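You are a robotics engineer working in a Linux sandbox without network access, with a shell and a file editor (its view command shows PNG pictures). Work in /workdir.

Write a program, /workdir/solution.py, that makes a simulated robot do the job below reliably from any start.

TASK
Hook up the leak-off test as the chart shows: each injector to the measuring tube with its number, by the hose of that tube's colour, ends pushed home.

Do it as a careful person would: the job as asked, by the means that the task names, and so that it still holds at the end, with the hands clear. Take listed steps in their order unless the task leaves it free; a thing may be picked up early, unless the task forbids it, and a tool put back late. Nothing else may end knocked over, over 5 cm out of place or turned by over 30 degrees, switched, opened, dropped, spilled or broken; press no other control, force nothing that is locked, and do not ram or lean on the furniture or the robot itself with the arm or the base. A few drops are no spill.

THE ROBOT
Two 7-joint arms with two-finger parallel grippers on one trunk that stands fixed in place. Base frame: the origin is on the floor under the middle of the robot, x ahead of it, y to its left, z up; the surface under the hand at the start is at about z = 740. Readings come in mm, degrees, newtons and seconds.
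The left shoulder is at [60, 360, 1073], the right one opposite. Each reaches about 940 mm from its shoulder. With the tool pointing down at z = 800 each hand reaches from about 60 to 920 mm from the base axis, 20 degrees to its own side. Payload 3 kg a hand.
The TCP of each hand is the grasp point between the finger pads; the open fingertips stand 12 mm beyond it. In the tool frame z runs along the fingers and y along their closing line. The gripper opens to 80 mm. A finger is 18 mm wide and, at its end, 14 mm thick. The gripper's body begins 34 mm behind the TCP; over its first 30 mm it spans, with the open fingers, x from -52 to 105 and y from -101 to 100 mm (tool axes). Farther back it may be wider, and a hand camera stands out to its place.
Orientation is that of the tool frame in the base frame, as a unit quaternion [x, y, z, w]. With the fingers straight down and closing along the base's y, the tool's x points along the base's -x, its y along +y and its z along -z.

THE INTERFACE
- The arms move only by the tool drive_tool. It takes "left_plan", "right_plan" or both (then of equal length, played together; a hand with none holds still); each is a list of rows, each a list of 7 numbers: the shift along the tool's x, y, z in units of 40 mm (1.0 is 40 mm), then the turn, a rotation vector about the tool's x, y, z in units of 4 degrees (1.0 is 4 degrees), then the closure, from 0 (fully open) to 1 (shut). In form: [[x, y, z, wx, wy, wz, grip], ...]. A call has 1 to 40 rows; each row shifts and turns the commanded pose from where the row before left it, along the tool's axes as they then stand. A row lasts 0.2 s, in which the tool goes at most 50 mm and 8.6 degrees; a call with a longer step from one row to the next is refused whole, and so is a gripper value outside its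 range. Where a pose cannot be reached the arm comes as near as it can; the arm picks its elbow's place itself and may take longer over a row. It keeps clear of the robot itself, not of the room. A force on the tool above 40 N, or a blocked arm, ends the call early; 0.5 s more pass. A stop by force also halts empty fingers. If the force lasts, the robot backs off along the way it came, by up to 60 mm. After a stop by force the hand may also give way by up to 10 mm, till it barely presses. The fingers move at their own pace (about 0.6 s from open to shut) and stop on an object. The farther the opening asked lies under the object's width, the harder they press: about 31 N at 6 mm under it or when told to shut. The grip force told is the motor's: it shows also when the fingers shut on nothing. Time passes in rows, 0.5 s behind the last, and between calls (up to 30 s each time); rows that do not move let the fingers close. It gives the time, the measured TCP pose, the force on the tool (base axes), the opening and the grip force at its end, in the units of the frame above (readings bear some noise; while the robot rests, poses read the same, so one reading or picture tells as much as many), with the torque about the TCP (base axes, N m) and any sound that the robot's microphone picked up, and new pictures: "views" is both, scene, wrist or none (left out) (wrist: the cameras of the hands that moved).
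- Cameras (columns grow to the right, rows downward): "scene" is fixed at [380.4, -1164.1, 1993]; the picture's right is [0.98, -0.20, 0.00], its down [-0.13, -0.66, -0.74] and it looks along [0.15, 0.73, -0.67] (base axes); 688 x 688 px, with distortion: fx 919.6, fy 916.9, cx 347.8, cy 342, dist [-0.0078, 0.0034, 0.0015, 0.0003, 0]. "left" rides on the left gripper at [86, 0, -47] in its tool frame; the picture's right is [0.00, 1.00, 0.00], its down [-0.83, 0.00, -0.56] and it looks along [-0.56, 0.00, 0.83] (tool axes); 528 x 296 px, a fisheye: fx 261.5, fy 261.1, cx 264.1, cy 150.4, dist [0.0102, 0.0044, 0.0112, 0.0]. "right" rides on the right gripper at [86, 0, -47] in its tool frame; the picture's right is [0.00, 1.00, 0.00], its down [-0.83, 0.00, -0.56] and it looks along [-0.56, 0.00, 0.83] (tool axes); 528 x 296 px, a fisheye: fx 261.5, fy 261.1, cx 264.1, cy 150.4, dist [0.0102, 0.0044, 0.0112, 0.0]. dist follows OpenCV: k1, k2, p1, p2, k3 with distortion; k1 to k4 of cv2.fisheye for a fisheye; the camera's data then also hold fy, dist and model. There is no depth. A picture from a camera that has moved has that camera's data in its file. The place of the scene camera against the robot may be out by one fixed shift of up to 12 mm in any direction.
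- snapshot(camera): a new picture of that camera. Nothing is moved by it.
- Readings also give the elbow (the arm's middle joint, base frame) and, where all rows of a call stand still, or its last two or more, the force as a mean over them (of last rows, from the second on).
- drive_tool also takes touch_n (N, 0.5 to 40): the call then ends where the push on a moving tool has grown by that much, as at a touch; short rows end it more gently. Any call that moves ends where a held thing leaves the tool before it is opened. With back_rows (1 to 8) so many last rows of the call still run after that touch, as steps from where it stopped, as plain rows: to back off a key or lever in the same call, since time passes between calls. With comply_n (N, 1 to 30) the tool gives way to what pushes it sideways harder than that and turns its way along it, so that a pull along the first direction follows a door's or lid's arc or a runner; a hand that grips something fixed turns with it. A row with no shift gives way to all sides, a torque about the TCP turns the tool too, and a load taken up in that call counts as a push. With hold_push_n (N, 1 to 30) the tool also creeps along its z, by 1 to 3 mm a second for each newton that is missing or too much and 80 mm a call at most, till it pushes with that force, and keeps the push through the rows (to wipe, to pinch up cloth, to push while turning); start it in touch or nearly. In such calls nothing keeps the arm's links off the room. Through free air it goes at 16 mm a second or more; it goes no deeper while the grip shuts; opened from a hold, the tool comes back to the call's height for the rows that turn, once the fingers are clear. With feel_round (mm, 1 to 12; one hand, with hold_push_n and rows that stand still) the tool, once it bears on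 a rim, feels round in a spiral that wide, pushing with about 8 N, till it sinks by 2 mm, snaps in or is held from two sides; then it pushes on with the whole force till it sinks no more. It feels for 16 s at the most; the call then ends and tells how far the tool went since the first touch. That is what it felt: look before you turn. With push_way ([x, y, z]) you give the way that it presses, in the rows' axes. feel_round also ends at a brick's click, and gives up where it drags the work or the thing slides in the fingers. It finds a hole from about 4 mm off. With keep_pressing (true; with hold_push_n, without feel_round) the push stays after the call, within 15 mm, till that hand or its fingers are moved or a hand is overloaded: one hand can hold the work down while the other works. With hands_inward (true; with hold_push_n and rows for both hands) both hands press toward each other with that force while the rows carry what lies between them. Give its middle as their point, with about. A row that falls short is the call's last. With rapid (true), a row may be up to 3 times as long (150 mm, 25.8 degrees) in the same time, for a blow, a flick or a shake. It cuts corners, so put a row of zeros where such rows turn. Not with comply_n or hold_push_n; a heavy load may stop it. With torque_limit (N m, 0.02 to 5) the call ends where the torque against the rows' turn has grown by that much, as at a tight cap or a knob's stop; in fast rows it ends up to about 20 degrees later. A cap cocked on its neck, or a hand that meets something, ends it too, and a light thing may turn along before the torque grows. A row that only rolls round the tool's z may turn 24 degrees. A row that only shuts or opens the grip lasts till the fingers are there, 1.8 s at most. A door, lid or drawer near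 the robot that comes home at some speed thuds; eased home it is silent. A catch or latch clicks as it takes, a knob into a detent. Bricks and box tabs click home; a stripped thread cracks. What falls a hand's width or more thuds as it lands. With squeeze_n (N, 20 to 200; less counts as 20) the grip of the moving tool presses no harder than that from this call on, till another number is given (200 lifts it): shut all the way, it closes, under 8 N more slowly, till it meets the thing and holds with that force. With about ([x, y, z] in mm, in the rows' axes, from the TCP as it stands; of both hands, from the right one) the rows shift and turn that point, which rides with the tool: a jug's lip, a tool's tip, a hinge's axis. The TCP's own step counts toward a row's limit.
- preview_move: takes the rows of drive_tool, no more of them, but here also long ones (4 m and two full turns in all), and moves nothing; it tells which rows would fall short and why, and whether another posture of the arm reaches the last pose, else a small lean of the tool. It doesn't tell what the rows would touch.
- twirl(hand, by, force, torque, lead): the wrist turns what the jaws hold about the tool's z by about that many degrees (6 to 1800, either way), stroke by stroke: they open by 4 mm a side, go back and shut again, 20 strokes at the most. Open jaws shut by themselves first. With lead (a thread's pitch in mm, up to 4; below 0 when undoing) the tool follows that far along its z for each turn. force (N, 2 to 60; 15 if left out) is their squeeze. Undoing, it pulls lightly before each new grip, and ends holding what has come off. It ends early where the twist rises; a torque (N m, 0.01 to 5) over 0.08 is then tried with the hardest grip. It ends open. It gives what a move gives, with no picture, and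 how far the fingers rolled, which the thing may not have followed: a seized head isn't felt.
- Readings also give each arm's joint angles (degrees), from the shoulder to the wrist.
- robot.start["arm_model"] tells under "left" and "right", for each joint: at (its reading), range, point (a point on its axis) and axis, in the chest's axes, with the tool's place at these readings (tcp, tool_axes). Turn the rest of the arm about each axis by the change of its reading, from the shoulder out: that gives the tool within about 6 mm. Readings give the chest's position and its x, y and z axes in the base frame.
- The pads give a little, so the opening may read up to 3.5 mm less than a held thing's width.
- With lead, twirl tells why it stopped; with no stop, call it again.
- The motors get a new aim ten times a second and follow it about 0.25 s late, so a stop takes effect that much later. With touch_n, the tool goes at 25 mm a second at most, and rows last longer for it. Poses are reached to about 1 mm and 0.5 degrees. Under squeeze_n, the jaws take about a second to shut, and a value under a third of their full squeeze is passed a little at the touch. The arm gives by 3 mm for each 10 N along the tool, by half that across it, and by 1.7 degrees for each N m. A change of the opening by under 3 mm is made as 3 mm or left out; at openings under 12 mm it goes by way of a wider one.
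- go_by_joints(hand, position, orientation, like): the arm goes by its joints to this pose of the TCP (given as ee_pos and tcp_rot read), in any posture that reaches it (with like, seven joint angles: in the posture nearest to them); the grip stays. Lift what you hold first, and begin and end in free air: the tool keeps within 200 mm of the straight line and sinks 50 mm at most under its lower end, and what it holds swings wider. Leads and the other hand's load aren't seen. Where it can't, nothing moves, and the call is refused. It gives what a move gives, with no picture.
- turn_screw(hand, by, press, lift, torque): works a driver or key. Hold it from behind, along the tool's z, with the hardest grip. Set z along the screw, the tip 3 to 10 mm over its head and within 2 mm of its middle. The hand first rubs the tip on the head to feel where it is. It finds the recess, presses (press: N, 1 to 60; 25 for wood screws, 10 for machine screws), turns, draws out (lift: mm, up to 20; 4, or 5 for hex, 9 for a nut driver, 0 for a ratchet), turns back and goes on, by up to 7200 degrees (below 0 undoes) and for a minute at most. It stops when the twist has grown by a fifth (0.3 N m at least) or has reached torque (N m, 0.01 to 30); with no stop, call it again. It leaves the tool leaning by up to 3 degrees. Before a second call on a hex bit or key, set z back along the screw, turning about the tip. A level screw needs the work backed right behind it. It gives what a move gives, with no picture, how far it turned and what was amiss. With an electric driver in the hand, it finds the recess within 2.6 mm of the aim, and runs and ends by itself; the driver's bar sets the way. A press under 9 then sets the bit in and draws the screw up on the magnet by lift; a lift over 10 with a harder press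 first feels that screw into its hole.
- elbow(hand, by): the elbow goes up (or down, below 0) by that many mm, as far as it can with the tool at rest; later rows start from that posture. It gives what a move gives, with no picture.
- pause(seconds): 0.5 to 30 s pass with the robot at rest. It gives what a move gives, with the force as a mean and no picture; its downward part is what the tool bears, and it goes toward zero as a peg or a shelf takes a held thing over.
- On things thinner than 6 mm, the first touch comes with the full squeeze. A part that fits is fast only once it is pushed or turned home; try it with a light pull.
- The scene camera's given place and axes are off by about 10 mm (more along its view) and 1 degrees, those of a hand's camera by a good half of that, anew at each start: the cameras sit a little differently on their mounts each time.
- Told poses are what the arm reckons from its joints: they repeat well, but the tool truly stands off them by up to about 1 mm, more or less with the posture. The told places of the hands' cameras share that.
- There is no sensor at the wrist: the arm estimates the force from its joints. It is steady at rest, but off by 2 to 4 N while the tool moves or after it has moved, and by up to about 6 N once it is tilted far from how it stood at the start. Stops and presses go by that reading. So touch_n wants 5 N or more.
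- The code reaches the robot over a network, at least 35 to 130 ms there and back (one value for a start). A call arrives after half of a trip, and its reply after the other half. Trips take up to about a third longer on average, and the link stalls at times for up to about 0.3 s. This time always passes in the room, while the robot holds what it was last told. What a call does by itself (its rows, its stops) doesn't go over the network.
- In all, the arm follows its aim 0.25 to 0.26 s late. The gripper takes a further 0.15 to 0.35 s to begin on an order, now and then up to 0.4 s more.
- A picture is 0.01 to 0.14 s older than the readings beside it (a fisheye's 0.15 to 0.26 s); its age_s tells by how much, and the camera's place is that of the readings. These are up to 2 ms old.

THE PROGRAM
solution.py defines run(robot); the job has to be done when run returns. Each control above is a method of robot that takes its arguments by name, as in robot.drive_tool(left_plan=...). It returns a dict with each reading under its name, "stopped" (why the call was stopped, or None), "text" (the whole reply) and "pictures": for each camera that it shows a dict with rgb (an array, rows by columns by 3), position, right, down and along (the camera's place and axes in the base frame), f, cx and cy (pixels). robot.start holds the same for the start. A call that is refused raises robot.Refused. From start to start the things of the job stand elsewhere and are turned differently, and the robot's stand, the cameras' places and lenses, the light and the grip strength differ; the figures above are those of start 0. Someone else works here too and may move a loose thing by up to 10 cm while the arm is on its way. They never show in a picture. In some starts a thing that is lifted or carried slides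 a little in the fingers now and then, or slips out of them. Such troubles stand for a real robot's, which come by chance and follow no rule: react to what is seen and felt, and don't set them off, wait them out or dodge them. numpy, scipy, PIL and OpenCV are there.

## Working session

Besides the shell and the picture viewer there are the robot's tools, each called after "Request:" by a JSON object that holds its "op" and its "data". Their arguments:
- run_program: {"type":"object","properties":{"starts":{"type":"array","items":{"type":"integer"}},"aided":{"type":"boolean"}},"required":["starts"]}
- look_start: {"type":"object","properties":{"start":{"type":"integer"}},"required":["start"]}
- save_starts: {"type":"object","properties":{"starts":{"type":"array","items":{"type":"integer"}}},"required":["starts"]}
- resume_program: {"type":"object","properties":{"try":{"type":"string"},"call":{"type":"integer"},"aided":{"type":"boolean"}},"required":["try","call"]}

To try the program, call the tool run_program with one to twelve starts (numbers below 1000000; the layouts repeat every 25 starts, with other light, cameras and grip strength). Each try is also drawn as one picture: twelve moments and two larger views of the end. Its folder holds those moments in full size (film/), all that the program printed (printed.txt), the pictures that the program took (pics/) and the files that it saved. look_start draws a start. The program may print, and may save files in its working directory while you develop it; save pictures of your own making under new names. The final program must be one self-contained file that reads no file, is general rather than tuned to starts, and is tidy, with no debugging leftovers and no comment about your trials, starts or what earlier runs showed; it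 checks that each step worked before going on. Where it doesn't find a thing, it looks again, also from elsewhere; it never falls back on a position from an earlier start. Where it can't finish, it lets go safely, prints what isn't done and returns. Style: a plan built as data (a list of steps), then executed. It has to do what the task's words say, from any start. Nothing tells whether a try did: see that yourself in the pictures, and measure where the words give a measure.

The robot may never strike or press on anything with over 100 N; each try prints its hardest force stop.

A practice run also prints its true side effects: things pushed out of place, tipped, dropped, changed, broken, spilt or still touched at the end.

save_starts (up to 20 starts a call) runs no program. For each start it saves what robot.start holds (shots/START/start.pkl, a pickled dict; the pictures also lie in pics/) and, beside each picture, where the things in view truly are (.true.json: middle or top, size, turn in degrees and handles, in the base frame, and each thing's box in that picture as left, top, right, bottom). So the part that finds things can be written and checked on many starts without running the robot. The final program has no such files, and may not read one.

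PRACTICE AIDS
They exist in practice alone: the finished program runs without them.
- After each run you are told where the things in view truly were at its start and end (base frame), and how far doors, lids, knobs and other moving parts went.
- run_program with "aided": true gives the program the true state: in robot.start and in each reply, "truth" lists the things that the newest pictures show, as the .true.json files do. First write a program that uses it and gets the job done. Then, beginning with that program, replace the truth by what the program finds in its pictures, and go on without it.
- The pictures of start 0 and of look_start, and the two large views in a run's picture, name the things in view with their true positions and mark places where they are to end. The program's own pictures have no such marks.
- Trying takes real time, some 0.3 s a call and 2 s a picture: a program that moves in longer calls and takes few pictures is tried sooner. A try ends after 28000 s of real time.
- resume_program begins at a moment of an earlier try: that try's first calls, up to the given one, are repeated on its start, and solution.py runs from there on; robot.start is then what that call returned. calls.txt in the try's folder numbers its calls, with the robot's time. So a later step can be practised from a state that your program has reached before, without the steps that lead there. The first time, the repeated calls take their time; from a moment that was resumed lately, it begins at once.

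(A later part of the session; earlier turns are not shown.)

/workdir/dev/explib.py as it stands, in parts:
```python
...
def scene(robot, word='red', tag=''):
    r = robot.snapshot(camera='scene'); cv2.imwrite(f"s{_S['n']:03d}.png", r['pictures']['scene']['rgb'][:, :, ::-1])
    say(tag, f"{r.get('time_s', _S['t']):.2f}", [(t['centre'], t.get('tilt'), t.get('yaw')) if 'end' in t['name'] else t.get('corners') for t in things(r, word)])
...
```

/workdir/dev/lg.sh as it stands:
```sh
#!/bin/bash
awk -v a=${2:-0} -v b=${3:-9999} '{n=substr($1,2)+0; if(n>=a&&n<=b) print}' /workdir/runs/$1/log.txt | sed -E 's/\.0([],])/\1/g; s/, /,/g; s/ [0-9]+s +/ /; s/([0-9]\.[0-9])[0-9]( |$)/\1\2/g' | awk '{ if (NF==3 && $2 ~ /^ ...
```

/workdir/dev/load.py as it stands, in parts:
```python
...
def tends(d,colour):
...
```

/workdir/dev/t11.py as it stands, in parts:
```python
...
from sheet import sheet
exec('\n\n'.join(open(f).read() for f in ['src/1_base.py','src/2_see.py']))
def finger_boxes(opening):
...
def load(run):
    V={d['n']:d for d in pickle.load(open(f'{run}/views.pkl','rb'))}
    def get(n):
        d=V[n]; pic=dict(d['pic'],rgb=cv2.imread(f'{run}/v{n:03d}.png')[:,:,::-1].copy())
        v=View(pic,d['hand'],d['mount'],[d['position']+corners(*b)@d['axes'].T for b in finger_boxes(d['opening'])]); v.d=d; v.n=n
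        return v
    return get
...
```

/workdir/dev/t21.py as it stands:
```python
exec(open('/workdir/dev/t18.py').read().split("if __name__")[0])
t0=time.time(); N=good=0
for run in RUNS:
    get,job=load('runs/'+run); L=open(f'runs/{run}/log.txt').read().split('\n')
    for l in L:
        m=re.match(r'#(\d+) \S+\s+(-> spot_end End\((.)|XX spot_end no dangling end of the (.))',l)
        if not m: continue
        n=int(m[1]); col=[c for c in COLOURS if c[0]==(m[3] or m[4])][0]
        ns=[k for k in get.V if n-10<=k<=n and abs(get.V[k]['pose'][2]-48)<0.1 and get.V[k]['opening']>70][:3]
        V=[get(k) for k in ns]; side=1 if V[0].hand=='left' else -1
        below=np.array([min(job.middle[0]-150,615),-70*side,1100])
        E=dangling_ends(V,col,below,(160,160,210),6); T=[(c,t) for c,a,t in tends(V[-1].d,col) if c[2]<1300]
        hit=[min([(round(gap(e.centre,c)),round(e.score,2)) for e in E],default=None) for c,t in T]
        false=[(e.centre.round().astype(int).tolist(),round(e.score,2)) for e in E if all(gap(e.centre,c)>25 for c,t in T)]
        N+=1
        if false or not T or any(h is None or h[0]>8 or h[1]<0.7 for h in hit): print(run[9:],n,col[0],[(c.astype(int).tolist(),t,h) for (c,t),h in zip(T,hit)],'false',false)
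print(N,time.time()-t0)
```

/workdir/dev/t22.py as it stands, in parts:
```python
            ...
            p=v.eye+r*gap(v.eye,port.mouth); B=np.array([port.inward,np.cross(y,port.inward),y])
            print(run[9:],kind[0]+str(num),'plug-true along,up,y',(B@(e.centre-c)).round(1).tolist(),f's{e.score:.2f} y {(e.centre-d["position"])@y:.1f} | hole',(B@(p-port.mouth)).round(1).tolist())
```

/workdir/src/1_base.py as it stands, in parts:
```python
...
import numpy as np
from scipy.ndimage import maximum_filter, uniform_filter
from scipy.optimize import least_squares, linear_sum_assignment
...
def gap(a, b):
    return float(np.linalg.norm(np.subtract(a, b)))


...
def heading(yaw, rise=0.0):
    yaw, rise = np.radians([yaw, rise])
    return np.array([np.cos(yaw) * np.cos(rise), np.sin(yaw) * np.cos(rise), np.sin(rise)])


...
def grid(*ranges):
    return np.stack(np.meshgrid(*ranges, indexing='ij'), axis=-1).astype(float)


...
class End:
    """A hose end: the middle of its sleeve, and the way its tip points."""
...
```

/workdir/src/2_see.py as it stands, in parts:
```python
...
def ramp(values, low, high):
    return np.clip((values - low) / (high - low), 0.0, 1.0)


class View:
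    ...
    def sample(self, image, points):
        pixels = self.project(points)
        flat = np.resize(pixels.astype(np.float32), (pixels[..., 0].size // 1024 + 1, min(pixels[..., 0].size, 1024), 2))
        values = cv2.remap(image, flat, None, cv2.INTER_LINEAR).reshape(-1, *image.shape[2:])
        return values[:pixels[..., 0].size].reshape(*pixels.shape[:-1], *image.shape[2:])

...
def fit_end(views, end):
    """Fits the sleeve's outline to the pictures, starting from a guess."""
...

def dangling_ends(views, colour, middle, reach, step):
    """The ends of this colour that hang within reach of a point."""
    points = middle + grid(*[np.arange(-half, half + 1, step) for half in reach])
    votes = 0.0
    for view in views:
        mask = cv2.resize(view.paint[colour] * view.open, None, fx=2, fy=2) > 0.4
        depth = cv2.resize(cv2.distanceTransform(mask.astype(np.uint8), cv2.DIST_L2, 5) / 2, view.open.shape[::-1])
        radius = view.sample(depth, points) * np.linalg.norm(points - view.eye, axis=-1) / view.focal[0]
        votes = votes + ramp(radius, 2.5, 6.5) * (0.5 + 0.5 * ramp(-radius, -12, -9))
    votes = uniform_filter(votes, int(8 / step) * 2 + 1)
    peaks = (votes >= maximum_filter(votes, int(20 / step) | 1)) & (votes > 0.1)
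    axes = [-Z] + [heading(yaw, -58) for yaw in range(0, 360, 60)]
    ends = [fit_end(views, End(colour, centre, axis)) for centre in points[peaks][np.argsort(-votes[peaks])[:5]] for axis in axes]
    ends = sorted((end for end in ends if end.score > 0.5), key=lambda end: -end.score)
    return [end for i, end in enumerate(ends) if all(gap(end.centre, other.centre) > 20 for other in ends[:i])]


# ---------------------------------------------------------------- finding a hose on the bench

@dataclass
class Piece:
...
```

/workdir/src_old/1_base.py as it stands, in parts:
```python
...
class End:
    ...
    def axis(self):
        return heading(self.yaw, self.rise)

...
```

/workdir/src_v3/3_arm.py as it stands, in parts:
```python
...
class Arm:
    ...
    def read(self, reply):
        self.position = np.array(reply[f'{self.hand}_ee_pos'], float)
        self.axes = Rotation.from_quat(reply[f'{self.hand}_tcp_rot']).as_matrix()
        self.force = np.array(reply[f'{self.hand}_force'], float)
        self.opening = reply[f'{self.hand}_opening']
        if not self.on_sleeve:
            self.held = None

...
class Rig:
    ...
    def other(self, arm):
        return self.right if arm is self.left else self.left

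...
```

View /workdir/v/a.png

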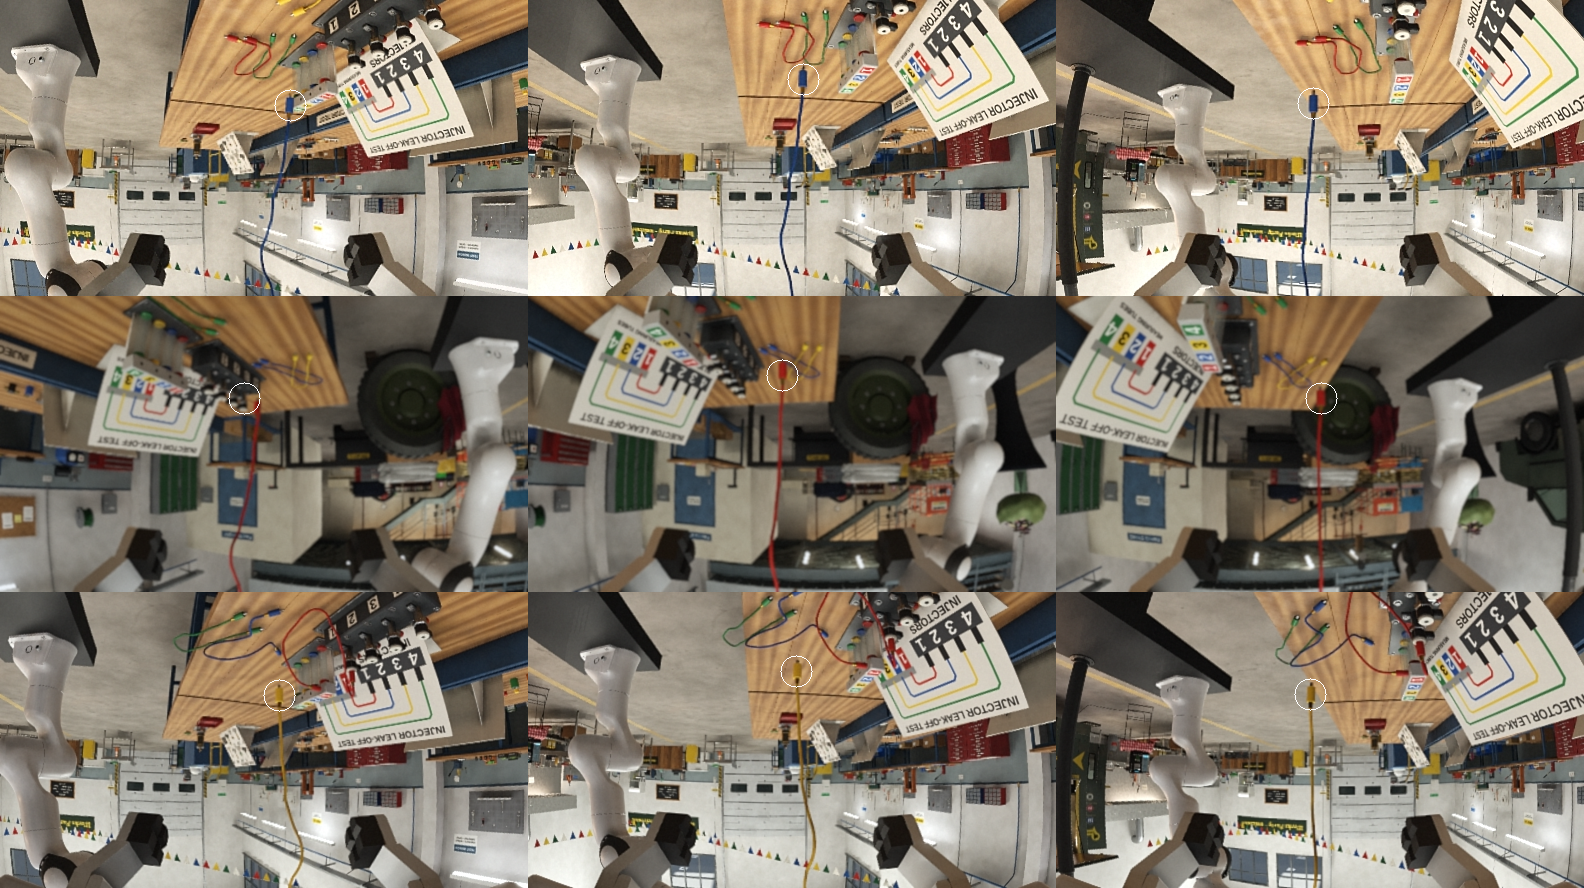

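```bash
cd /workdir && cat > dev/t23.py <<'E'
exec(open('/workdir/dev/t18.py').read().split("if __name__")[0])
def far(run,n,colour):
    get,job=load('runs/'+run)
    ns=[k for k in get.V if n-10<=k<=n and abs(get.V[k]['pose'][2]-48)<0.1 and get.V[k]['opening']>70][:3]
    views=[get(k) for k in ns]; T=[(c,t) for c,a,t in tends(views[-1].d,colour) if c[2]<1300]
    side=1 if views[0].hand=='left' else -1
    middle=np.array([min(job.middle[0]-150,615),-70*side,1100]); reach=(160,160,210); step=6
    points = middle + grid(*[np.arange(-half, half + 1, step) for half in reach])
    votes = 0.0
    for view in views:
        mask = cv2.resize(view.paint[colour] * view.open, None, fx=2, fy=2) > 0.4
        depth = cv2.resize(cv2.distanceTransform(mask.astype(np.uint8), cv2.DIST_L2, 5) / 2, view.open.shape[::-1])
        radius = view.sample(depth, points) * np.linalg.norm(points - view.eye, axis=-1) / view.focal[0]
        print('radius at truth',view.sample(depth, T[0][0][None]) * gap(T[0][0] , view.eye) / view.focal[0])
        votes = votes + ramp(radius, 2.5, 6.5) * (0.5 + 0.5 * ramp(-radius, -12, -9))
    votes = uniform_filter(votes, int(8 / step) * 2 + 1)
    peaks = (votes >= maximum_filter(votes, int(20 / step) | 1)) & (votes > 0.1)
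    o=np.argsort(-votes[peaks])[:8]
    print(T)
    for c,v in zip(points[peaks][o],votes[peaks][o]): 
        e=fit_end(views,End(colour,c,-Z)); print(c,round(v,2),e.centre.round(),round(e.score,2))
far('014_start0',267,'blue'),far('014_start13',392,'yellow')
E
python3 dev/t23.py
```

```text
radius at truth [4.87667584]
radius at truth [4.53182697]
radius at truth [5.43182922]
[(array([607.,  20., 961.]), 8)]
[ 485.2 -134.  1058. ] 0.9 [ 477. -131. 1059.] 0.15
[ 755.2 -146.  1046. ] 0.89 [ 759. -143. 1051.] 0.19
[ 755.2 -188.  1028. ] 0.87 [ 749. -185. 1023.] 0.14
[ 611.2 -104.  1088. ] 0.87 [ 606. -104. 1088.] 0.15
[ 617.2 -140.  1082. ] 0.86 [ 611. -144. 1086.] 0.14
[ 497.2 -188.  1052. ] 0.86 [ 506. -185. 1055.] 0.1
[ 479.2 -110.  1058. ] 0.86 [ 473. -109. 1059.] 0.24
[ 623.2 -176.  1082. ] 0.86 [ 615. -174. 1084.] 0.14
radius at truth [6.26137191]
radius at truth [5.85490951]
radius at truth [4.07896199]
[(array([612.,  -1., 955.]), 2)]
[ 533. -230. 1046.] 0.85 [ 539. -231. 1049.] 0.12
[ 545. -182. 1040.] 0.85 [ 541. -177. 1037.] 0.11
[ 533. -230. 1034.] 0.83 [ 537. -228. 1029.] 0.19
[ 551. -158. 1052.] 0.83 [ 548. -153. 1052.] 0.12
[ 557. -134. 1052.] 0.83 [ 556. -125. 1052.] 0.14
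[ 551. -164. 1040.] 0.82 [ 555. -163. 1038.] 0.12
[ 563. -116. 1046.] 0.82 [ 562. -105. 1047.] 0.12
[ 539. -206. 1046.] 0.82 [ 545. -206. 1050.] 0.12
```

```bash
cd /workdir && python3 - <<'E'
s=open('src/2_see.py').read()
a=s.index('def dangling_ends'); b=s.index('# ---------------------------------------------------------------- finding a hose on the bench')
s=s[:a]+'''def dangling_ends(views, colour, middle, reach, step):
    """The ends of this colour that hang within reach of a point, the clearest first."""
    points = middle + grid(*[np.arange(-half, half + 1, step) for half in reach])
    votes = []
    for view in views:
        mask = cv2.resize(view.paint[colour] * view.open, None, fx=2, fy=2) > 0.4
        depth = cv2.resize(cv2.distanceTransform(mask.astype(np.uint8), cv2.DIST_L2, 5) / 2, view.open.shape[::-1])
        radius = view.sample(depth, points) * np.linalg.norm(points - view.eye, axis=-1) / view.focal[0]
        votes.append(ramp(radius, 2.0, 6.5) * (0.5 + 0.5 * ramp(-radius, -12, -9)))
    votes = gaussian_filter(np.sum(votes, axis=0) - 0.8 * np.max(votes, axis=0), 2.5 / step)
    peaks = (votes >= maximum_filter(votes, int(24 / step) | 1)) & (votes > 0.1)
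    axes = [-Z] + [heading(yaw, -58) for yaw in range(0, 360, 60)]
    centres = points[peaks][np.argsort(-votes[peaks])[:5]]
    ends = [fit_end(views, End(colour, centre, axis)) for centre in centres for axis in axes]
    ends = [end for end in ends if end.score > 0.5 and end.axis[2] < -0.4 and (abs(end.centre - middle) < reach).all()]
    ends.sort(key=lambda end: -end.score)
    return [end for i, end in enumerate(ends) if all(gap(end.centre, other.centre) > 20 for other in ends[:i])]


'''+s[b:]
open('src/2_see.py','w').write(s)
s=open('src/1_base.py').read()
s=s.replace('from scipy.ndimage import maximum_filter, uniform_filter','from scipy.ndimage import gaussian_filter, maximum_filter')
open('src/1_base.py','w').write(s)
s=open('dev/t21.py').read()
s=s.replace('if c[2]<1300','if c[2]<1200').replace('h[0]>8','h[0]>15')
open('dev/t21.py','w').write(s)
E
python3 dev/t21.py 2>&1 | cut -c1-220 | sed 's/, /,/g' | head -70
```

```text
0 55 r [([598,-57,1090],2,(5,1.0))] false [([613,12,1214],1.0)]
0 136 r [([657,-22,971],45,(1,1.0))] false [([702,-112,982],0.55)]
0 207 r [([654,-27,969],44,(5,1.0))] false [([656,-67,1066],0.54),([640,-38,1065],0.53)]
0 247 b [([594,83,1055],2,(1,1.0))] false [([606,-19,1269],0.6)]
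0 330 b [([605,6,972],35,(7,0.69))] false []
0 408 y [([600,56,1081],26,(3,0.91))] false [([611,-15,1228],0.89),([597,67,1264],0.68)]
3 53 r [([615,-58,1085],2,(1,1.0))] false [([628,10,1218],1.0)]
3 132 r [([683,-57,977],44,(3,1.0))] false [([724,-168,974],0.57)]
3 258 y [([607,104,952],2,(6,0.96))] false [([611,110,1031],0.55)]
3 273 y [([607,104,952],3,(3,0.98))] false [([610,111,1026],0.66)]
3 293 y [([611,12,947],5,(77,0.65))] false [([593,-57,918],0.65)]
3 390 y [([621,-4,948],31,(29,0.66))] false [([617,-31,938],0.66)]
9 55 r [([596,-76,1068],3,(4,1.0))] false [([611,18,1250],0.88)]
9 75 r [([597,8,964],2,(4,1.0))] false [([545,228,1105],0.62)]
9 147 r [([667,-84,988],46,(16,0.58))] false [([724,-167,967],0.65),([693,-106,975],0.56)]
9 155 r [([655,-82,985],44,(5,1.0))] false [([677,-133,977],0.62)]
9 223 r [([665,-68,984],50,(146,0.51))] false [([585,-224,953],0.56),([589,-190,961],0.51)]
9 275 r [([687,-298,1080],31,None)] false []
9 304 b [([595,71,1070],2,(6,1.0))] false [([611,-16,1248],0.86),([590,97,1290],0.64)]
9 323 b [([595,71,1070],3,(3,1.0))] false [([611,-17,1248],0.84),([591,96,1290],0.59)]
9 342 b [([595,71,1070],3,(3,1.0))] false [([612,-15,1249],0.84),([590,96,1289],0.59)]
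9 354 b [([595,71,1070],3,(3,1.0))] false [([611,-15,1249],0.8),([590,97,1292],0.54)]
9 373 b [([595,71,1070],2,(5,1.0))] false [([612,-14,1249],0.81),([588,103,1291],0.56)]
9 392 b [([595,71,1070],3,(4,1.0))] false [([611,-13,1249],0.8),([590,105,1295],0.58)]
9 426 y [([613,91,1029],6,(11,0.67))] false [([592,154,1017],0.66),([594,224,1044],0.6),([620,228,998],0.51)]
9 523 y [([615,10,948],28,(7,0.64))] false [([619,40,951],0.51)]
9 579 y [([523,-40,960],32,None)] false []
9 587 y [([577,-2,950],41,(21,0.6))] false []
9 627 g [([594,-60,1092],2,(5,0.99))] false [([605,9,1210],1.0)]
9 686 g [([616,52,957],6,(26,0.66))] false [([621,27,953],0.66),([592,172,1011],0.56),([589,225,937],0.54)]
13 55 r [([609,-96,1072],45,(1,0.99))] false [([631,12,1283],0.61)]
13 75 r [([628,-12,944],32,(7,0.94))] false [([617,36,1269],0.57),([689,169,1083],0.51)]
13 108 r [([687,-46,952],27,(112,0.58))] false [([620,196,1107],0.65),([660,62,961],0.58),([646,55,1037],0.58),([653,57,1002],0.56)]
13 123 r [([628,-10,941],19,(3,1.0))] false [([616,34,1269],0.75),([689,156,1073],0.56)]
13 186 b [([619,94,1019],11,(19,0.98))] false []
13 324 b [([635,6,968],33,(2,1.0))] false [([771,-214,1028],0.5)]
13 353 y [([615,54,1109],2,(2,1.0)),([626,-4,1176],3,(2,0.96))] false [([615,71,1286],0.52)]
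13 372 y [([615,54,1109],2,(2,1.0)),([626,-4,1176],4,(2,0.96))] false [([615,65,1277],0.63)]
13 580 g [([630,-11,952],12,(2,1.0))] false [([607,26,1264],0.55)]
13 643 g [([644,-1,966],42,(13,0.67))] false []
16 55 r [([604,-93,1027],2,(10,0.97))] false [([572,-33,1030],0.59)]
16 75 r [([605,-22,962],11,(2,1.0))] false [([596,22,1096],0.64),([666,147,1087],0.6)]
16 137 r [([593,10,969],46,(3,1.0))] false [([696,-124,982],0.59),([679,-94,984],0.57)]
16 149 r [([593,10,969],46,(3,0.99))] false [([680,-106,983],0.63),([697,-136,976],0.6),([592,11,1083],0.56)]
16 161 r [([593,8,969],46,(3,1.0))] false [([680,-107,983],0.62),([701,-140,976],0.59),([592,9,1084],0.53)]
16 173 r [([593,8,969],46,(4,1.0))] false [([691,-124,980],0.59)]
16 185 r [([593,8,969],46,(3,1.0))] false [([680,-107,983],0.61),([698,-138,978],0.56)]
16 214 b [([598,80,1057],2,(3,1.0))] false [([606,-18,1263],0.66)]
16 304 y [([570,138,967],5,(127,0.63))] false [([588,13,984],0.63)]
16 312 y [([592,105,966],2,(15,0.51))] false []
16 372 y [([529,-36,968],28,None)] false []
16 380 y [([570,4,959],36,(4,0.6))] false [([558,33,952],0.5)]
16 458 g [([607,-83,1049],2,(7,1.0))] false [([594,18,1271],0.63)]
22 55 r [([618,9,950],1,(14,0.52))] false [([635,94,991],0.53)]
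22 79 r [([667,-81,965],31,None)] false []
22 87 r [([596,-30,958],22,None)] false []
22 149 b [([627,-8,1199],5,(2,0.96)),([618,51,1100],2,(6,0.95))] false [([616,68,1282],0.82)]
22 237 y [([629,-5,1179],4,(3,0.9)),([620,51,1103],2,(2,0.99))] false [([617,63,1281],0.81),([627,13,1259],0.55)]
104 42.278483629226685
```

```bash
cd /workdir && for r in runs/014*; do echo == $r; grep -h "XX" $r/log.txt | sed -E 's/#[0-9]+ [0-9]+s +XX //; s/(red|blue|green|yellow) //; s/ [0-9]$//' | cut -c1-90 | sort | uniq -c | sort -rn; done; grep -h '!!' runs/014*/log.txt | sed -E 's/#[0-9]+ [0-9]+s +!! //; s/[0-9.]+/N/g' | cut -c1-200 | sort | uniq -c | sort -rn | head -30
```

```text
== runs/014_start0
     12 plug a hand did not get where it was sent
      6 spot_end no dangling end of the hose is seen
      4 take the dangling end was missed
      3 let_go a hand did not get where it was sent
      2 plug the end did not snap into injector
== runs/014_start13
      8 take the dangling end was missed
      8 spot_end no dangling end of the hose is seen
      3 plug the end did not snap into injector
      1 plug the end did not snap into tube
== runs/014_start16
      7 spot_end no dangling end of the hose is seen
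      3 take the dangling end was missed
      1 plug the end did not snap into tube
      1 plug the end did not snap into injector
== runs/014_start22
      7 pick a hand did not get where it was sent
      1 take the dangling end was missed
      1 spot_end no dangling end of the hose is seen
== runs/014_start3
      8 plug a hand did not get where it was sent
      6 pick a hand did not get where it was sent
      3 unplug a hand did not get where it was sent
      3 take the dangling end was missed
      3 let_go a hand did not get where it was sent
      2 plug the end did not snap into injector
      1 unplug the move was stopped: stopped in row 6 (right hand): the force on the tool passed i
      1 spot_end no dangling end of the hose is seen
== runs/014_start9
     10 take the dangling end was missed
      5 plug the end did not snap into injector
      4 spot_end no dangling end of the hose is seen
      3 plug the end did not snap into tube
      2 take a hand did not get where it was sent
     27 LR ['left hand out of reach, approached as far as the arm can: row N (row N: joint N, N, N at its end (N is at the shoulder); short by N mm and N degrees)']
     12 R ['heard: pop']
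     12 LR ['right hand out of reach, approached as far as the arm can: row N (row N: joint N at its end (N is at the shoulder); short by N mm and N degrees)']
     12 LR ['left hand out of reach, approached as far as the arm can: row N (row N: joint N at its end (N is at the shoulder); short by N mm and N degrees)']
     10 L ['left hand out of reach, approached as far as the arm can: row N (row N: joint N, N, N at its end (N is at the shoulder); short by N mm and N degrees)']
      7 L ['heard: thud']
      6 R ["stopped in row N (right hand): the force on the tool changed by as much as was asked; the commanded pose now lies on the row's line, as far along as the tool got"]
      5 LR ['left hand out of reach, approached as far as the arm can: row N (row N: joint N, N, N, N at its end (N is at the shoulder); short by N mm and N degrees)']
      5 LR ['left hand out of reach, approached as far as the arm can: row N (row N: joint N, N at its end (N is at the shoulder); short by N mm and N degrees)']
      4 R ['right hand out of reach, approached as far as the arm can: row N (row N: joint N at its end (N is at the shoulder); short by N mm and N degrees)']
      4 R ['heard: thud']
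      2 L ['left hand out of reach, approached as far as the arm can: row N (row N: joint N, N, N, N at its end (N is at the shoulder); short by N mm and N degrees)']
      2 L ['left hand out of reach, approached as far as the arm can: row N (row N: joint N at its end (N is at the shoulder); short by N mm and N degrees)']
      1 R ['stopped in row N (right hand): the force on the tool passed its limit at N N (the readings are from after the stop) (hand on the other arm); the commanded pose is now the measured one']
      1 R ['heard: thud, thud']
      1 L ["stopped in row N (left hand): the force on the tool changed by as much as was asked; the commanded pose now lies on the row's line, as far along as the tool got"]
```

```bash
cd /workdir && cat dev/e4.py dev/t19.py | head -120; ls runs/014_start0 | head -20; python3 -c "
import pickle
s=pickle.load(open('shots/0/start.pkl','rb')); print(s.keys()); print(s['arm_model']['left'])"
```

```text
def experiment(job, robot):
    known(job, 9); L, R = job.arms; port = job.ports['tube', 1]; R.pose.yaw = 180; R.resync()
    before = R.pose
    def state(home, f0): return f"{(home.position - R.position) @ X:.1f}/{(f0 - R.force) @ X:.0f}/z{(R.force - f0)[2]:.0f}" + ('SNAP' if 'snap' in job.sounds else '')
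    def trial(tilt, up, side, remedy):
        job.move({R: [before]}, step=8); held = true_held(job, R, port)
        def at(tilt, depth, up=up):
            axis = heading(0, tilt); tip = port.mouth + (TIP + depth) * X + up * Z + side * Y
            return pose_for(End('red', tip - (HALF + TIP) * axis, axis), 180, held)
        home = at(tilt, 0); job.move({R: [at(tilt, -15)]}, step=6); fix = R.pose.position - R.position
        job.sounds, f0, out = '', R.force, []
        for depth in range(-6, 22, 3):
            job.drive({R: [at(tilt, depth).shifted(fix)]}, step=2); out.append(state(home, f0))
            short, push = (home.position - R.position) @ X, (f0 - R.force) @ X
            if 'snap' in job.sounds or push > 24 or (short > 7.7 and push > 12): break
        if 'snap' not in job.sounds and short < 7.7:
            if remedy == 'rock':
                for d in (6, -6, 12, -12):
                    job.drive({R: [at(tilt + d, depth).shifted(fix)]}, step=2, turn=2); out.append(f'r{d}:' + state(at(tilt + d, 0), f0))
                    if 'snap' in job.sounds: break
            if remedy == 'regrip':
                job.drive({R: [at(tilt, -short).shifted(fix)]}, step=2); out.append('ease ' + state(home, f0))
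                job.jaws(R, 17.0); out.append('open ' + _f(true_held(job, R, port))); job.jaws(R, 0.0); out.append('shut ' + _f(true_held(job, R, port)))
                for depth in range(-3, 22, 3):
                    job.drive({R: [at(tilt, depth).shifted(fix)]}, step=2); out.append(state(home, f0))
                    if 'snap' in job.sounds or (f0 - R.force) @ X > 26: break
        say('trial', tilt, up, side, remedy, held, ' '.join(out))
        job.drive({R: [R.pose.shifted(-(depth + 18) * X)]}, step=2)
    for t in [(0, 0, 0, ''), (0, 2, 0, ''), (0, -2, 0, ''), (0, 0, 2, ''), (0, 0, -2, ''), (0, 3, 0, ''), (0, -3, 0, ''), (0, 0, 3, ''), (0, 0, -3, ''),
              (7, 0, 0, 'rock'), (-7, 0, 0, 'rock'), (12, 0, 0, 'rock'), (-12, 0, 0, 'rock'), (12, 2, 0, 'rock'), (12, -2, 0, 'rock'), (12, 0, 0, 'regrip'), (-12, 0, 0, 'regrip'), (18, 0, 0, 'regrip')]:
        if not R.on_sleeve: break
        trial(*t)
exec(open('/workdir/dev/t18.py').read().split("if __name__")[0])
def crop(v,end,k=3,w=110):
    u=v.project(end.centre); M=np.array([[k,0,w-k*u[0]],[0,k,w*1.2-k*u[1]]],float); S=(2*w,int(w*2.4))
    a=cv2.warpAffine(v.rgb[:,:,::-1],M,S,flags=cv2.INTER_CUBIC); b=cv2.warpAffine(np.dstack([v.paint[end.colour]*255]*2+[v.paint[end.colour]*255*v.open+120*(1-v.open)]).astype(np.uint8),M,S)
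    for p in v.project(outline(v.eye,end,np.array([0.0]))[0]):
        for im in (a,b): cv2.circle(im,tuple((M@[*p,1]).round().astype(int).tolist()),1,(255,0,255),-1)
    return np.hstack([a,b])
if __name__=='__main__':
  ims=[]
  for run,get,col,n,ns,rough,ok in takes(RUNS):
    if f'{run[9:]}:{n}' not in sys.argv: continue
    V=[get(k) for k in ns[:4]]; end=fit_end(V,fit_end(V[:2],rough))
    ims+=[crop(v,end) for v in V]+[np.zeros((9,9,3),np.uint8)]*(4-len(V))
  sheet(ims,'v/a.png',4,1.0)
calls.txt
film
film.png
log.txt
pics
printed.txt
solution.py
v003.png
v005.png
v007.png
v009.png
v011.png
v013.png
v015.png
v017.png
v020.png
v022.png
v024.png
v026.png
v028.png
dict_keys(['stopped', 'text', 'time_s', 'left_ee_pos', 'left_tcp_rot', 'left_force', 'left_torque', 'left_opening', 'left_grasp_force', 'left_joint angles', 'left_elbow', 'right_ee_pos', 'right_tcp_rot', 'right_force', 'right_torque', 'right_opening', 'right_grasp_force', 'right_joint angles', 'right_elbow', 'chest position', 'chest axes', 'pictures', 'arm_model'])
{'at': [-0.42, -8.88, 2.7, 122.65, 0.44, 66.21, 2.08], 'range': [[-164.0, 164.0], [-99.0, 99.0], [-164.0, 164.0], [6.0, 174.0], [-164.0, 164.0], [-33.0, 179.0], [-209.0, 119.0]], 'point': [[60.0, 360.0, 0.0], [60.0, 360.0, 0.0], [11.2, 359.6, 312.2], [92.7, 356.4, 324.9], [477.1, 341.8, 245.6], [477.1, 341.8, 245.6], [565.0, 338.7, 138.6]], 'axis': [[0.0, 0.0, -1.0], [-0.0073, 1.0, 0.0], [0.1543, 0.0011, -0.988], [0.0393, 0.9992, 0.0073], [-0.9145, 0.033, 0.4032], [0.0361, 0.9993, 0.0002], [-0.0002, -0.0002, 1.0]], 'slides': [False, False, False, False, False, False, False], 'tcp': [565.1, 338.7, 38.6], 'tool_axes': [[-1.0, -0.0001, -0.0002], [-0.0001, 1.0, 0.0002], [0.0002, 0.0002, -1.0]]}
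```

```bash
cd /workdir && python3 - <<'E'
import json,glob,collections
D=collections.defaultdict(list)
for s in range(25):
    for f in glob.glob(f'shots/{s}/pics/*scene*.true.json')+glob.glob(f'shots/{s}/*scene*.true.json'):
        T=json.load(open(f)); T=T.get('things',T) if isinstance(T,dict) else T
        for t in T: D[t['name']].append((s,t.get('centre') or t.get('top'),t.get('size')))
for k,v in D.items(): print(k,len(v),v[0][1:],v[-1][1:])
E
```

```text
red hose 25 ([492.0, -168.0, 743.0], None) ([603.0, -151.0, 744.0], None)
red hose end 50 ([493.0, -17.0, 747.0], [14.0, 14.0, 46.0]) ([609.0, -11.0, 747.0], [14.0, 14.0, 46.0])
blue hose 25 ([663.0, 346.0, 743.0], None) ([696.0, 368.0, 743.0], None)
blue hose end 50 ([614.0, 203.0, 747.0], [14.0, 14.0, 46.0]) ([644.0, 227.0, 747.0], [14.0, 14.0, 46.0])
yellow hose 25 ([600.0, 170.0, 743.0], None) ([561.0, 265.0, 743.0], None)
yellow hose end 50 ([594.0, 43.0, 747.0], [14.0, 14.0, 46.0]) ([551.0, 111.0, 747.0], [14.0, 14.0, 46.0])
green hose 25 ([692.0, -234.0, 743.0], None) ([674.0, -235.0, 743.0], None)
green hose end 50 ([637.0, -97.0, 747.0], [14.0, 14.0, 46.0]) ([639.0, -88.0, 747.0], [14.0, 14.0, 46.0])
hose chart 2 ([949.0, -96.0, 873.0], [420.0, 193.0, 265.0]) ([933.0, -63.0, 873.0], [420.0, 193.0, 265.0])
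```

```bash
cd /workdir && python3 - <<'E'
import cv2,glob,numpy as np
ims=[cv2.resize(cv2.imread(glob.glob(f'shots/{s}/pics/*scene.png')[0]),(330,330),interpolation=cv2.INTER_AREA) for s in range(25)]
cv2.imwrite('v/a.png',np.vstack([np.hstack(ims[i:i+5]) for i in range(0,25,5)]))
E
```

```text
(no output)
```

View /workdir/v/a.png

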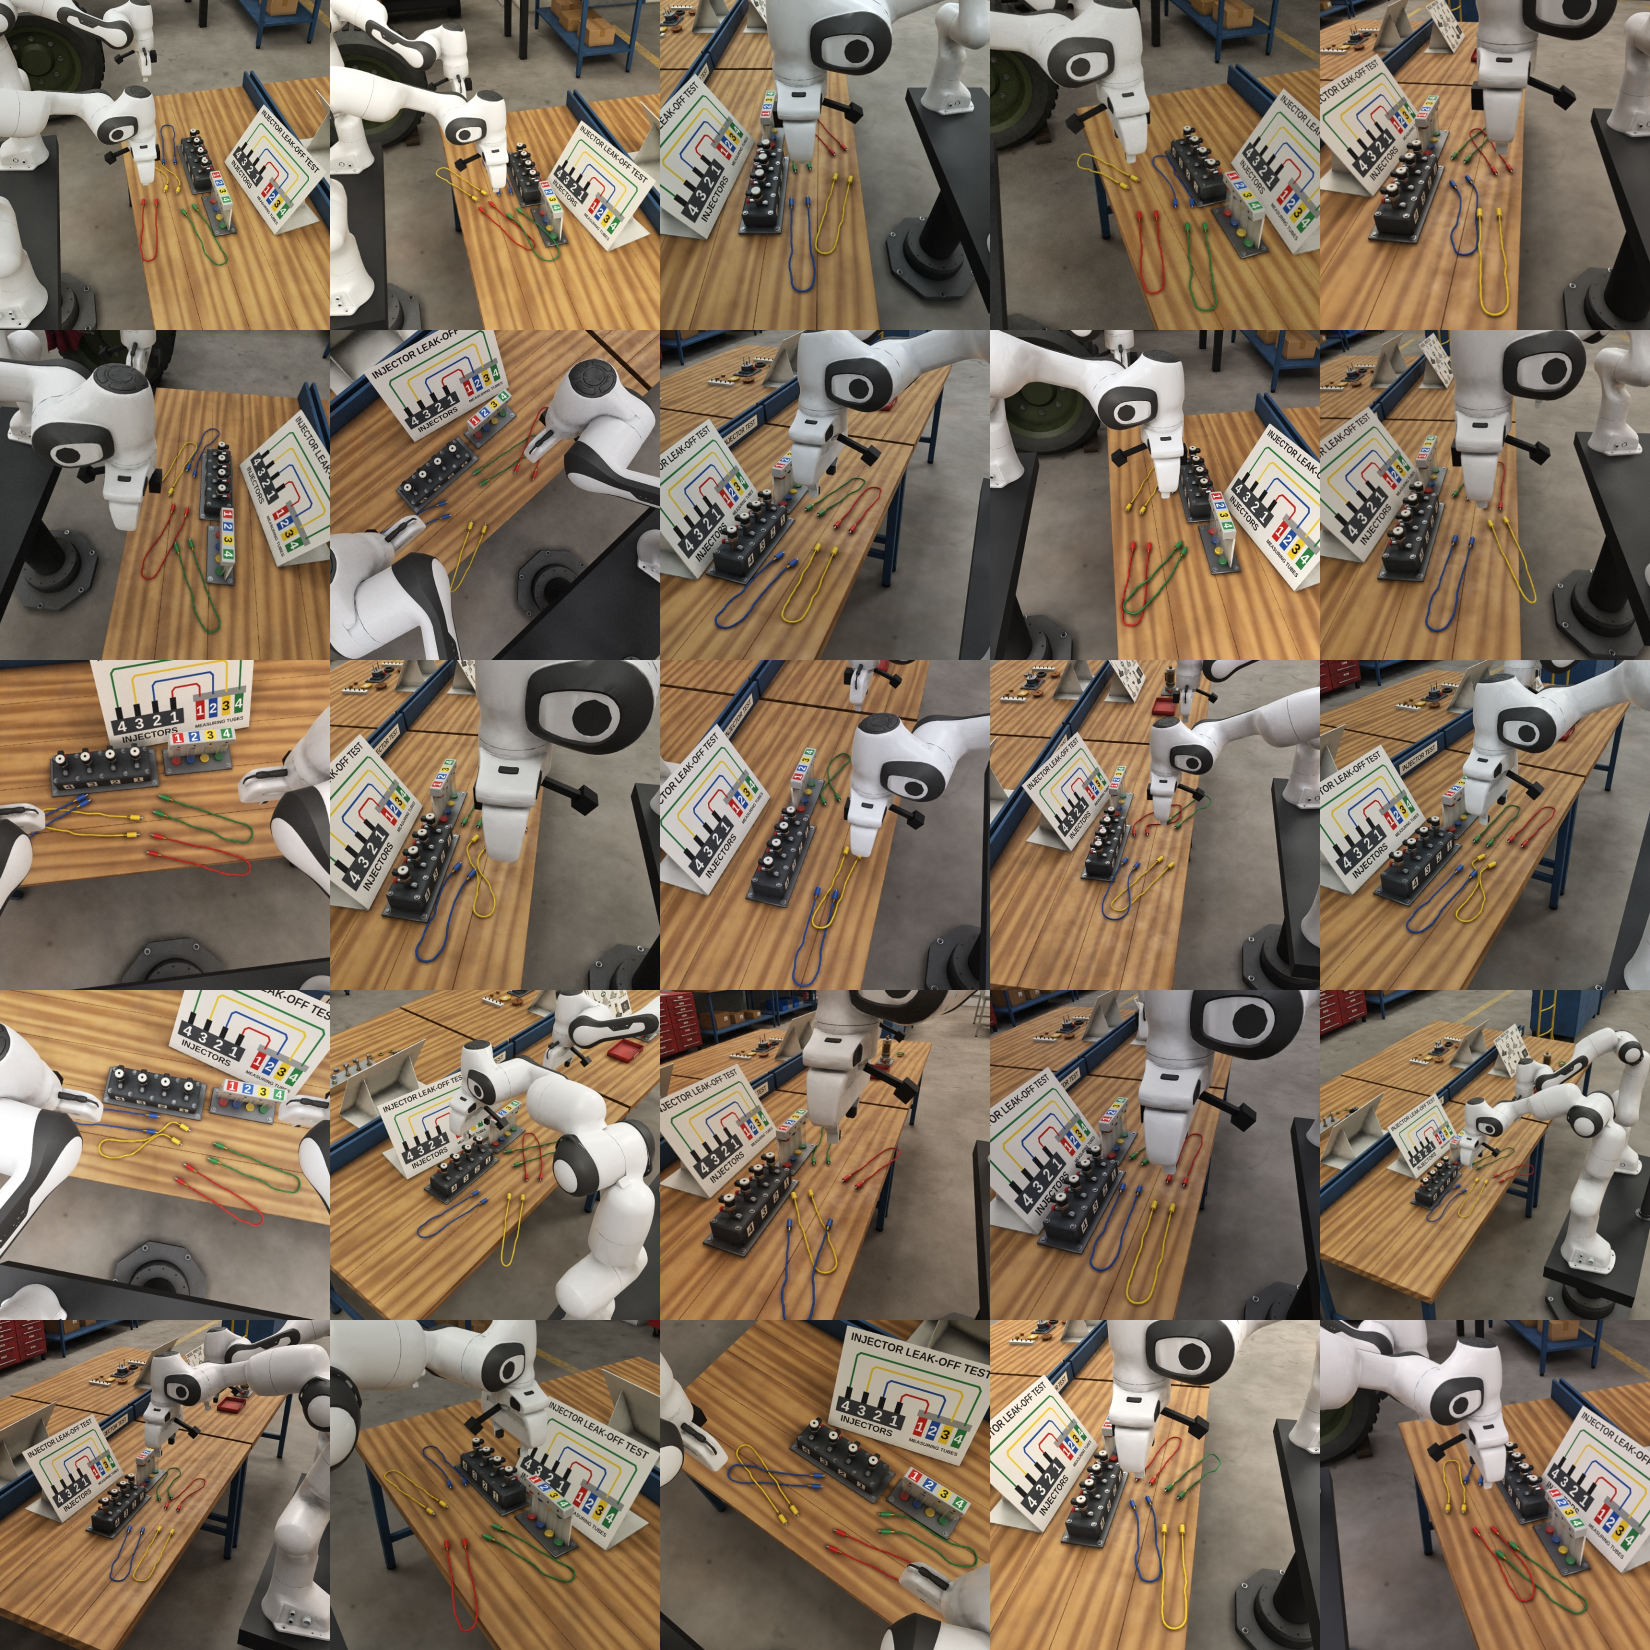

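```bash
cd /workdir && dev/lg.sh 014_start9 300 400 230; grep -h "spot_end End" runs/014*/log.txt | awk -F'[][, ]+' '{ if ($8>1150) print }' | cut -c1-100 | head -30
```

```text
#304 -> spot_end End(b [611.8,-14.3,1249.1] [-10,-46,-88] s0.90)
#314 XX take the dangling blue end was missed
#323 -> spot_end End(b [611.9,-15.5,1248.3] [-13,-49,-86] s0.91)
#333 XX take the dangling blue end was missed
#342 -> spot_end End(b [612,-14,1250.1] [-9,-43,-90] s0.86)
#345 !! R ['right hand out of reach,approached as far as the arm can: row 9 (row 9: joint 1 at its end (1 is at the shoulder); short by 3.0 mm and 2.0 degrees)']
#345 drive R P([657,-68,1285] 130 35) err [1.4,-60.6,-0.1] F [0.2,-0.1,-1.3] o 79.9 [164,-52,-101,38,-19,116,-86]
#346 !! R ['right hand out of reach,approached as far as the arm can: row 1 (row 1: joint 1 at its end (1 is at the shoulder); short by 14.0 mm and 1.0 degrees)']
#346 drive R P([657,-68,1285] 130 35) err [0.2,-54.3,-0.2] F [1.4,0.6,0.1] o 79.9 [164,-54,-94,38,-24,117,-84]
#346 XX take a hand did not get where it was sent
#354 -> spot_end End(b [611.5,-14.4,1248.8] [-12,-47,-87] s0.91)
#364 XX take the dangling blue end was missed
#373 -> spot_end End(b [612.2,-13.2,1249.5] [-9,-42,-90] s0.87)
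#383 XX take the dangling blue end was missed
#392 -> spot_end End(b [611.7,-12.9,1249.4] [-10,-43,-90] s0.91)
#395 !! R ['right hand out of reach,approached as far as the arm can: row 9 (row 9: joint 1 at its end (1 is at the shoulder); short by 4.0 mm and 2.0 degrees)']
#395 drive R P([657,-67,1284] 130 35) err [1.2,-58.4,-2.2] F [1,1,0.1] o 79.9 [163,-55,-93,38,-25,117,-84]
#396 !! R ['right hand out of reach,approached as far as the arm can: row 1 (row 1: joint 1 at its end (1 is at the shoulder); short by 23.0 mm and 1.0 degrees)']
#396 drive R P([657,-67,1284] 130 35) err [0.2,-52.2,-1.7] F [0.1,-2.1,0.4] o 79.9 [164,-55,-94,37,-25,117,-84]
#396 XX take a hand did not get where it was sent
#396 let_go
#398 drive L P([577,200,820] -80 0) err [-4.2,1.7,1.2] F [0,1.5,-1] o 3.8 [37,24,-18,129,16,28,-75]
#55 85s   -> spot_end End(r [612.5, 13.5, 1214.1] [-2, 48, -88] s0.94)
#408 674s   -> spot_end End(y [611.4, -15.8, 1233.0] [-4, -31, -95] s0.52)
#353 572s   -> spot_end End(y [624.7, -2.9, 1176.1] [5, 10, -99] s0.89)
#372 598s   -> spot_end End(y [624.5, -3.6, 1176.5] [2, 1, -100] s0.93)
#214 343s   -> spot_end End(b [608.0, -12.6, 1264.5] [-15, -52, -84] s0.78)
#149 236s   -> spot_end End(b [627.0, -7.6, 1201.9] [9, 11, -99] s0.67)
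#237 380s   -> spot_end End(y [628.6, -4.3, 1181.8] [4, 16, -99] s0.84)
#53 83s   -> spot_end End(r [627.9, 9.2, 1219.0] [-2, 56, -83] s0.76)
#55 79s   -> spot_end End(r [610.3, 16.0, 1251.7] [-13, 69, -72] s0.63)
#304 496s   -> spot_end End(b [611.8, -14.3, 1249.1] [-10, -46, -88] s0.90)
#323 521s   -> spot_end End(b [611.9, -15.5, 1248.3] [-13, -49, -86] s0.91)
#342 545s   -> spot_end End(b [612.0, -14.0, 1250.1] [-9, -43, -90] s0.86)
#354 564s   -> spot_end End(b [611.5, -14.4, 1248.8] [-12, -47, -87] s0.91)
#373 589s   -> spot_end End(b [612.2, -13.2, 1249.5] [-9, -42, -90] s0.87)
#392 614s   -> spot_end End(b [611.7, -12.9, 1249.4] [-10, -43, -90] s0.91)
#627 1007s   -> spot_end End(g [604.6, 9.5, 1210.2] [-6, 51, -86] s0.88)
```

```bash
cd /workdir && python3 dev/t22.py 2>&1 | cut -c1-140 | sed 's/, /,/g; s/plug-true along,up,y //' | head -50
```

```text
0 t1 [1.4,1.7,1.7] s0.88 y 1.3 | hole [0.6,0.1,1.5]
0 i1 [-1.3,0.1,-0.0] s0.77 y -0.3 | hole [-1.0,-0.2,-0.3]
0 t2 [0.4,0.3,1.0] s0.94 y 1.2 | hole [0.6,0.1,1.5]
0 i2 [-1.4,1.6,0.0] s0.17 y -0.4 | hole [-0.7,-0.1,-0.5]
3 t1 [1.0,0.2,0.5] s1.00 y 0.4 | hole [1.1,0.3,0.3]
3 i1 [-0.7,-0.2,-0.7] s0.65 y 0.1 | hole [-0.4,-0.1,0.0]
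3 t1 [1.0,2.0,0.2] s1.00 y 0.3 | hole [0.9,0.3,0.1]
3 i1 [-1.0,2.4,-1.4] s0.67 y -0.1 | hole [-1.4,-0.5,-0.7]
3 t3 [0.8,0.7,0.5] s0.98 y 0.2 | hole [1.4,0.4,0.1]
3 i3 [-2.9,-0.5,-1.1] s0.34 y 0.7 | hole [-1.1,-0.4,-0.4]
9 t1 [-1.2,-1.5,2.1] s0.82 y 1.4 | hole [-1.3,-0.5,2.6]
9 i1 [0.5,2.0,-0.5] s0.57 y 0.4 | hole [-0.1,-0.0,-1.0]
9 t1 [-1.1,3.3,1.3] s0.82 y 1.1 | hole [-1.2,-0.5,2.5]
9 i1 [1.2,1.1,-0.4] s0.77 y 1.1 | hole [7.8,2.9,8.5]
9 t1 [-1.7,0.5,1.9] s0.82 y 1.6 | hole [-1.4,-0.5,2.8]
9 t3 [-2.2,-0.8,1.9] s0.82 y 1.5 | hole [-1.0,-0.3,2.7]
9 i3 [-0.5,0.9,-0.8] s0.53 y 0.3 | hole [-1.0,-0.3,-0.7]
9 t3 [-2.0,-1.4,2.4] s0.82 y 1.4 | hole [-1.2,-0.4,2.7]
9 t4 [-1.7,1.1,2.1] s0.77 y 1.4 | hole [-1.3,-0.4,2.7]
9 t4 [-1.8,0.4,2.0] s0.69 y 1.9 | hole [-1.6,-0.6,2.4]
9 i4 [1.4,1.7,-1.0] s0.41 y 0.1 | hole [-0.5,-0.2,-0.9]
9 t4 [-2.3,-1.1,2.3] s0.74 y 1.9 | hole [-1.8,-0.6,2.7]
9 i4 [-0.1,0.8,-1.4] s0.69 y 0.2 | hole [-1.0,-0.3,-0.9]
13 t1 [2.1,7.3,1.0] s0.82 y 1.0 | hole [0.7,0.2,1.3]
13 t1 [1.2,3.2,1.3] s1.00 y 1.2 | hole [0.8,0.2,1.5]
13 i1 [-0.4,-1.4,-0.2] s0.76 y -1.0 | hole [0.2,0.1,-0.2]
13 t2 [0.2,1.8,1.3] s0.94 y 1.3 | hole [0.3,0.1,1.2]
13 i2 [-0.9,0.7,-0.2] s0.15 y 0.2 | hole [-0.1,-0.1,0.1]
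13 t3 [0.2,2.6,1.4] s0.81 y 1.0 | hole [0.6,0.1,1.2]
13 i3 [-0.7,1.6,-0.5] s0.70 y -0.6 | hole [-0.2,-0.1,0.0]
13 t4 [0.0,-0.0,1.4] s0.77 y 2.0 | hole [0.4,0.2,1.5]
13 i4 [-0.7,-0.0,-0.0] s0.18 y -0.4 | hole [-0.7,-0.2,0.6]
16 t1 [-0.5,0.3,0.5] s1.00 y 0.8 | hole [-0.3,-0.2,1.3]
16 i1 [-1.0,-1.9,0.2] s0.74 y 0.4 | hole [-0.6,-0.2,0.0]
16 t2 [-0.1,0.3,1.3] s0.87 y 1.0 | hole [-0.1,-0.1,0.9]
16 i2 [-1.0,-0.3,-0.2] s0.45 y 0.2 | hole [-0.6,-0.2,-0.1]
16 t3 [0.0,-1.2,1.6] s0.90 y 0.8 | hole [-0.0,-0.1,1.6]
16 t4 [-0.3,0.9,1.1] s0.99 y 1.2 | hole [0.0,-0.1,1.1]
16 i4 [-0.7,-1.4,-0.6] s0.60 y -0.1 | hole [-0.3,-0.2,-0.5]
22 t1 [-0.6,-0.1,-0.6] s1.00 y -0.4 | hole [-1.3,-0.3,-0.3]
22 i1 [-0.8,-1.2,0.2] s0.79 y 0.8 | hole [-0.7,-0.2,0.0]
22 t2 [-1.7,1.0,-0.6] s1.00 y 0.3 | hole [-2.3,-0.6,-0.5]
22 i2 [-1.3,0.3,0.3] s0.49 y 0.1 | hole [-0.3,-0.1,-0.1]
22 t3 [-2.0,0.0,0.1] s0.93 y 0.4 | hole [-2.4,-0.6,-0.7]
22 i3 [-0.7,0.6,0.8] s0.78 y 0.8 | hole [-0.3,-0.1,-0.3]
```

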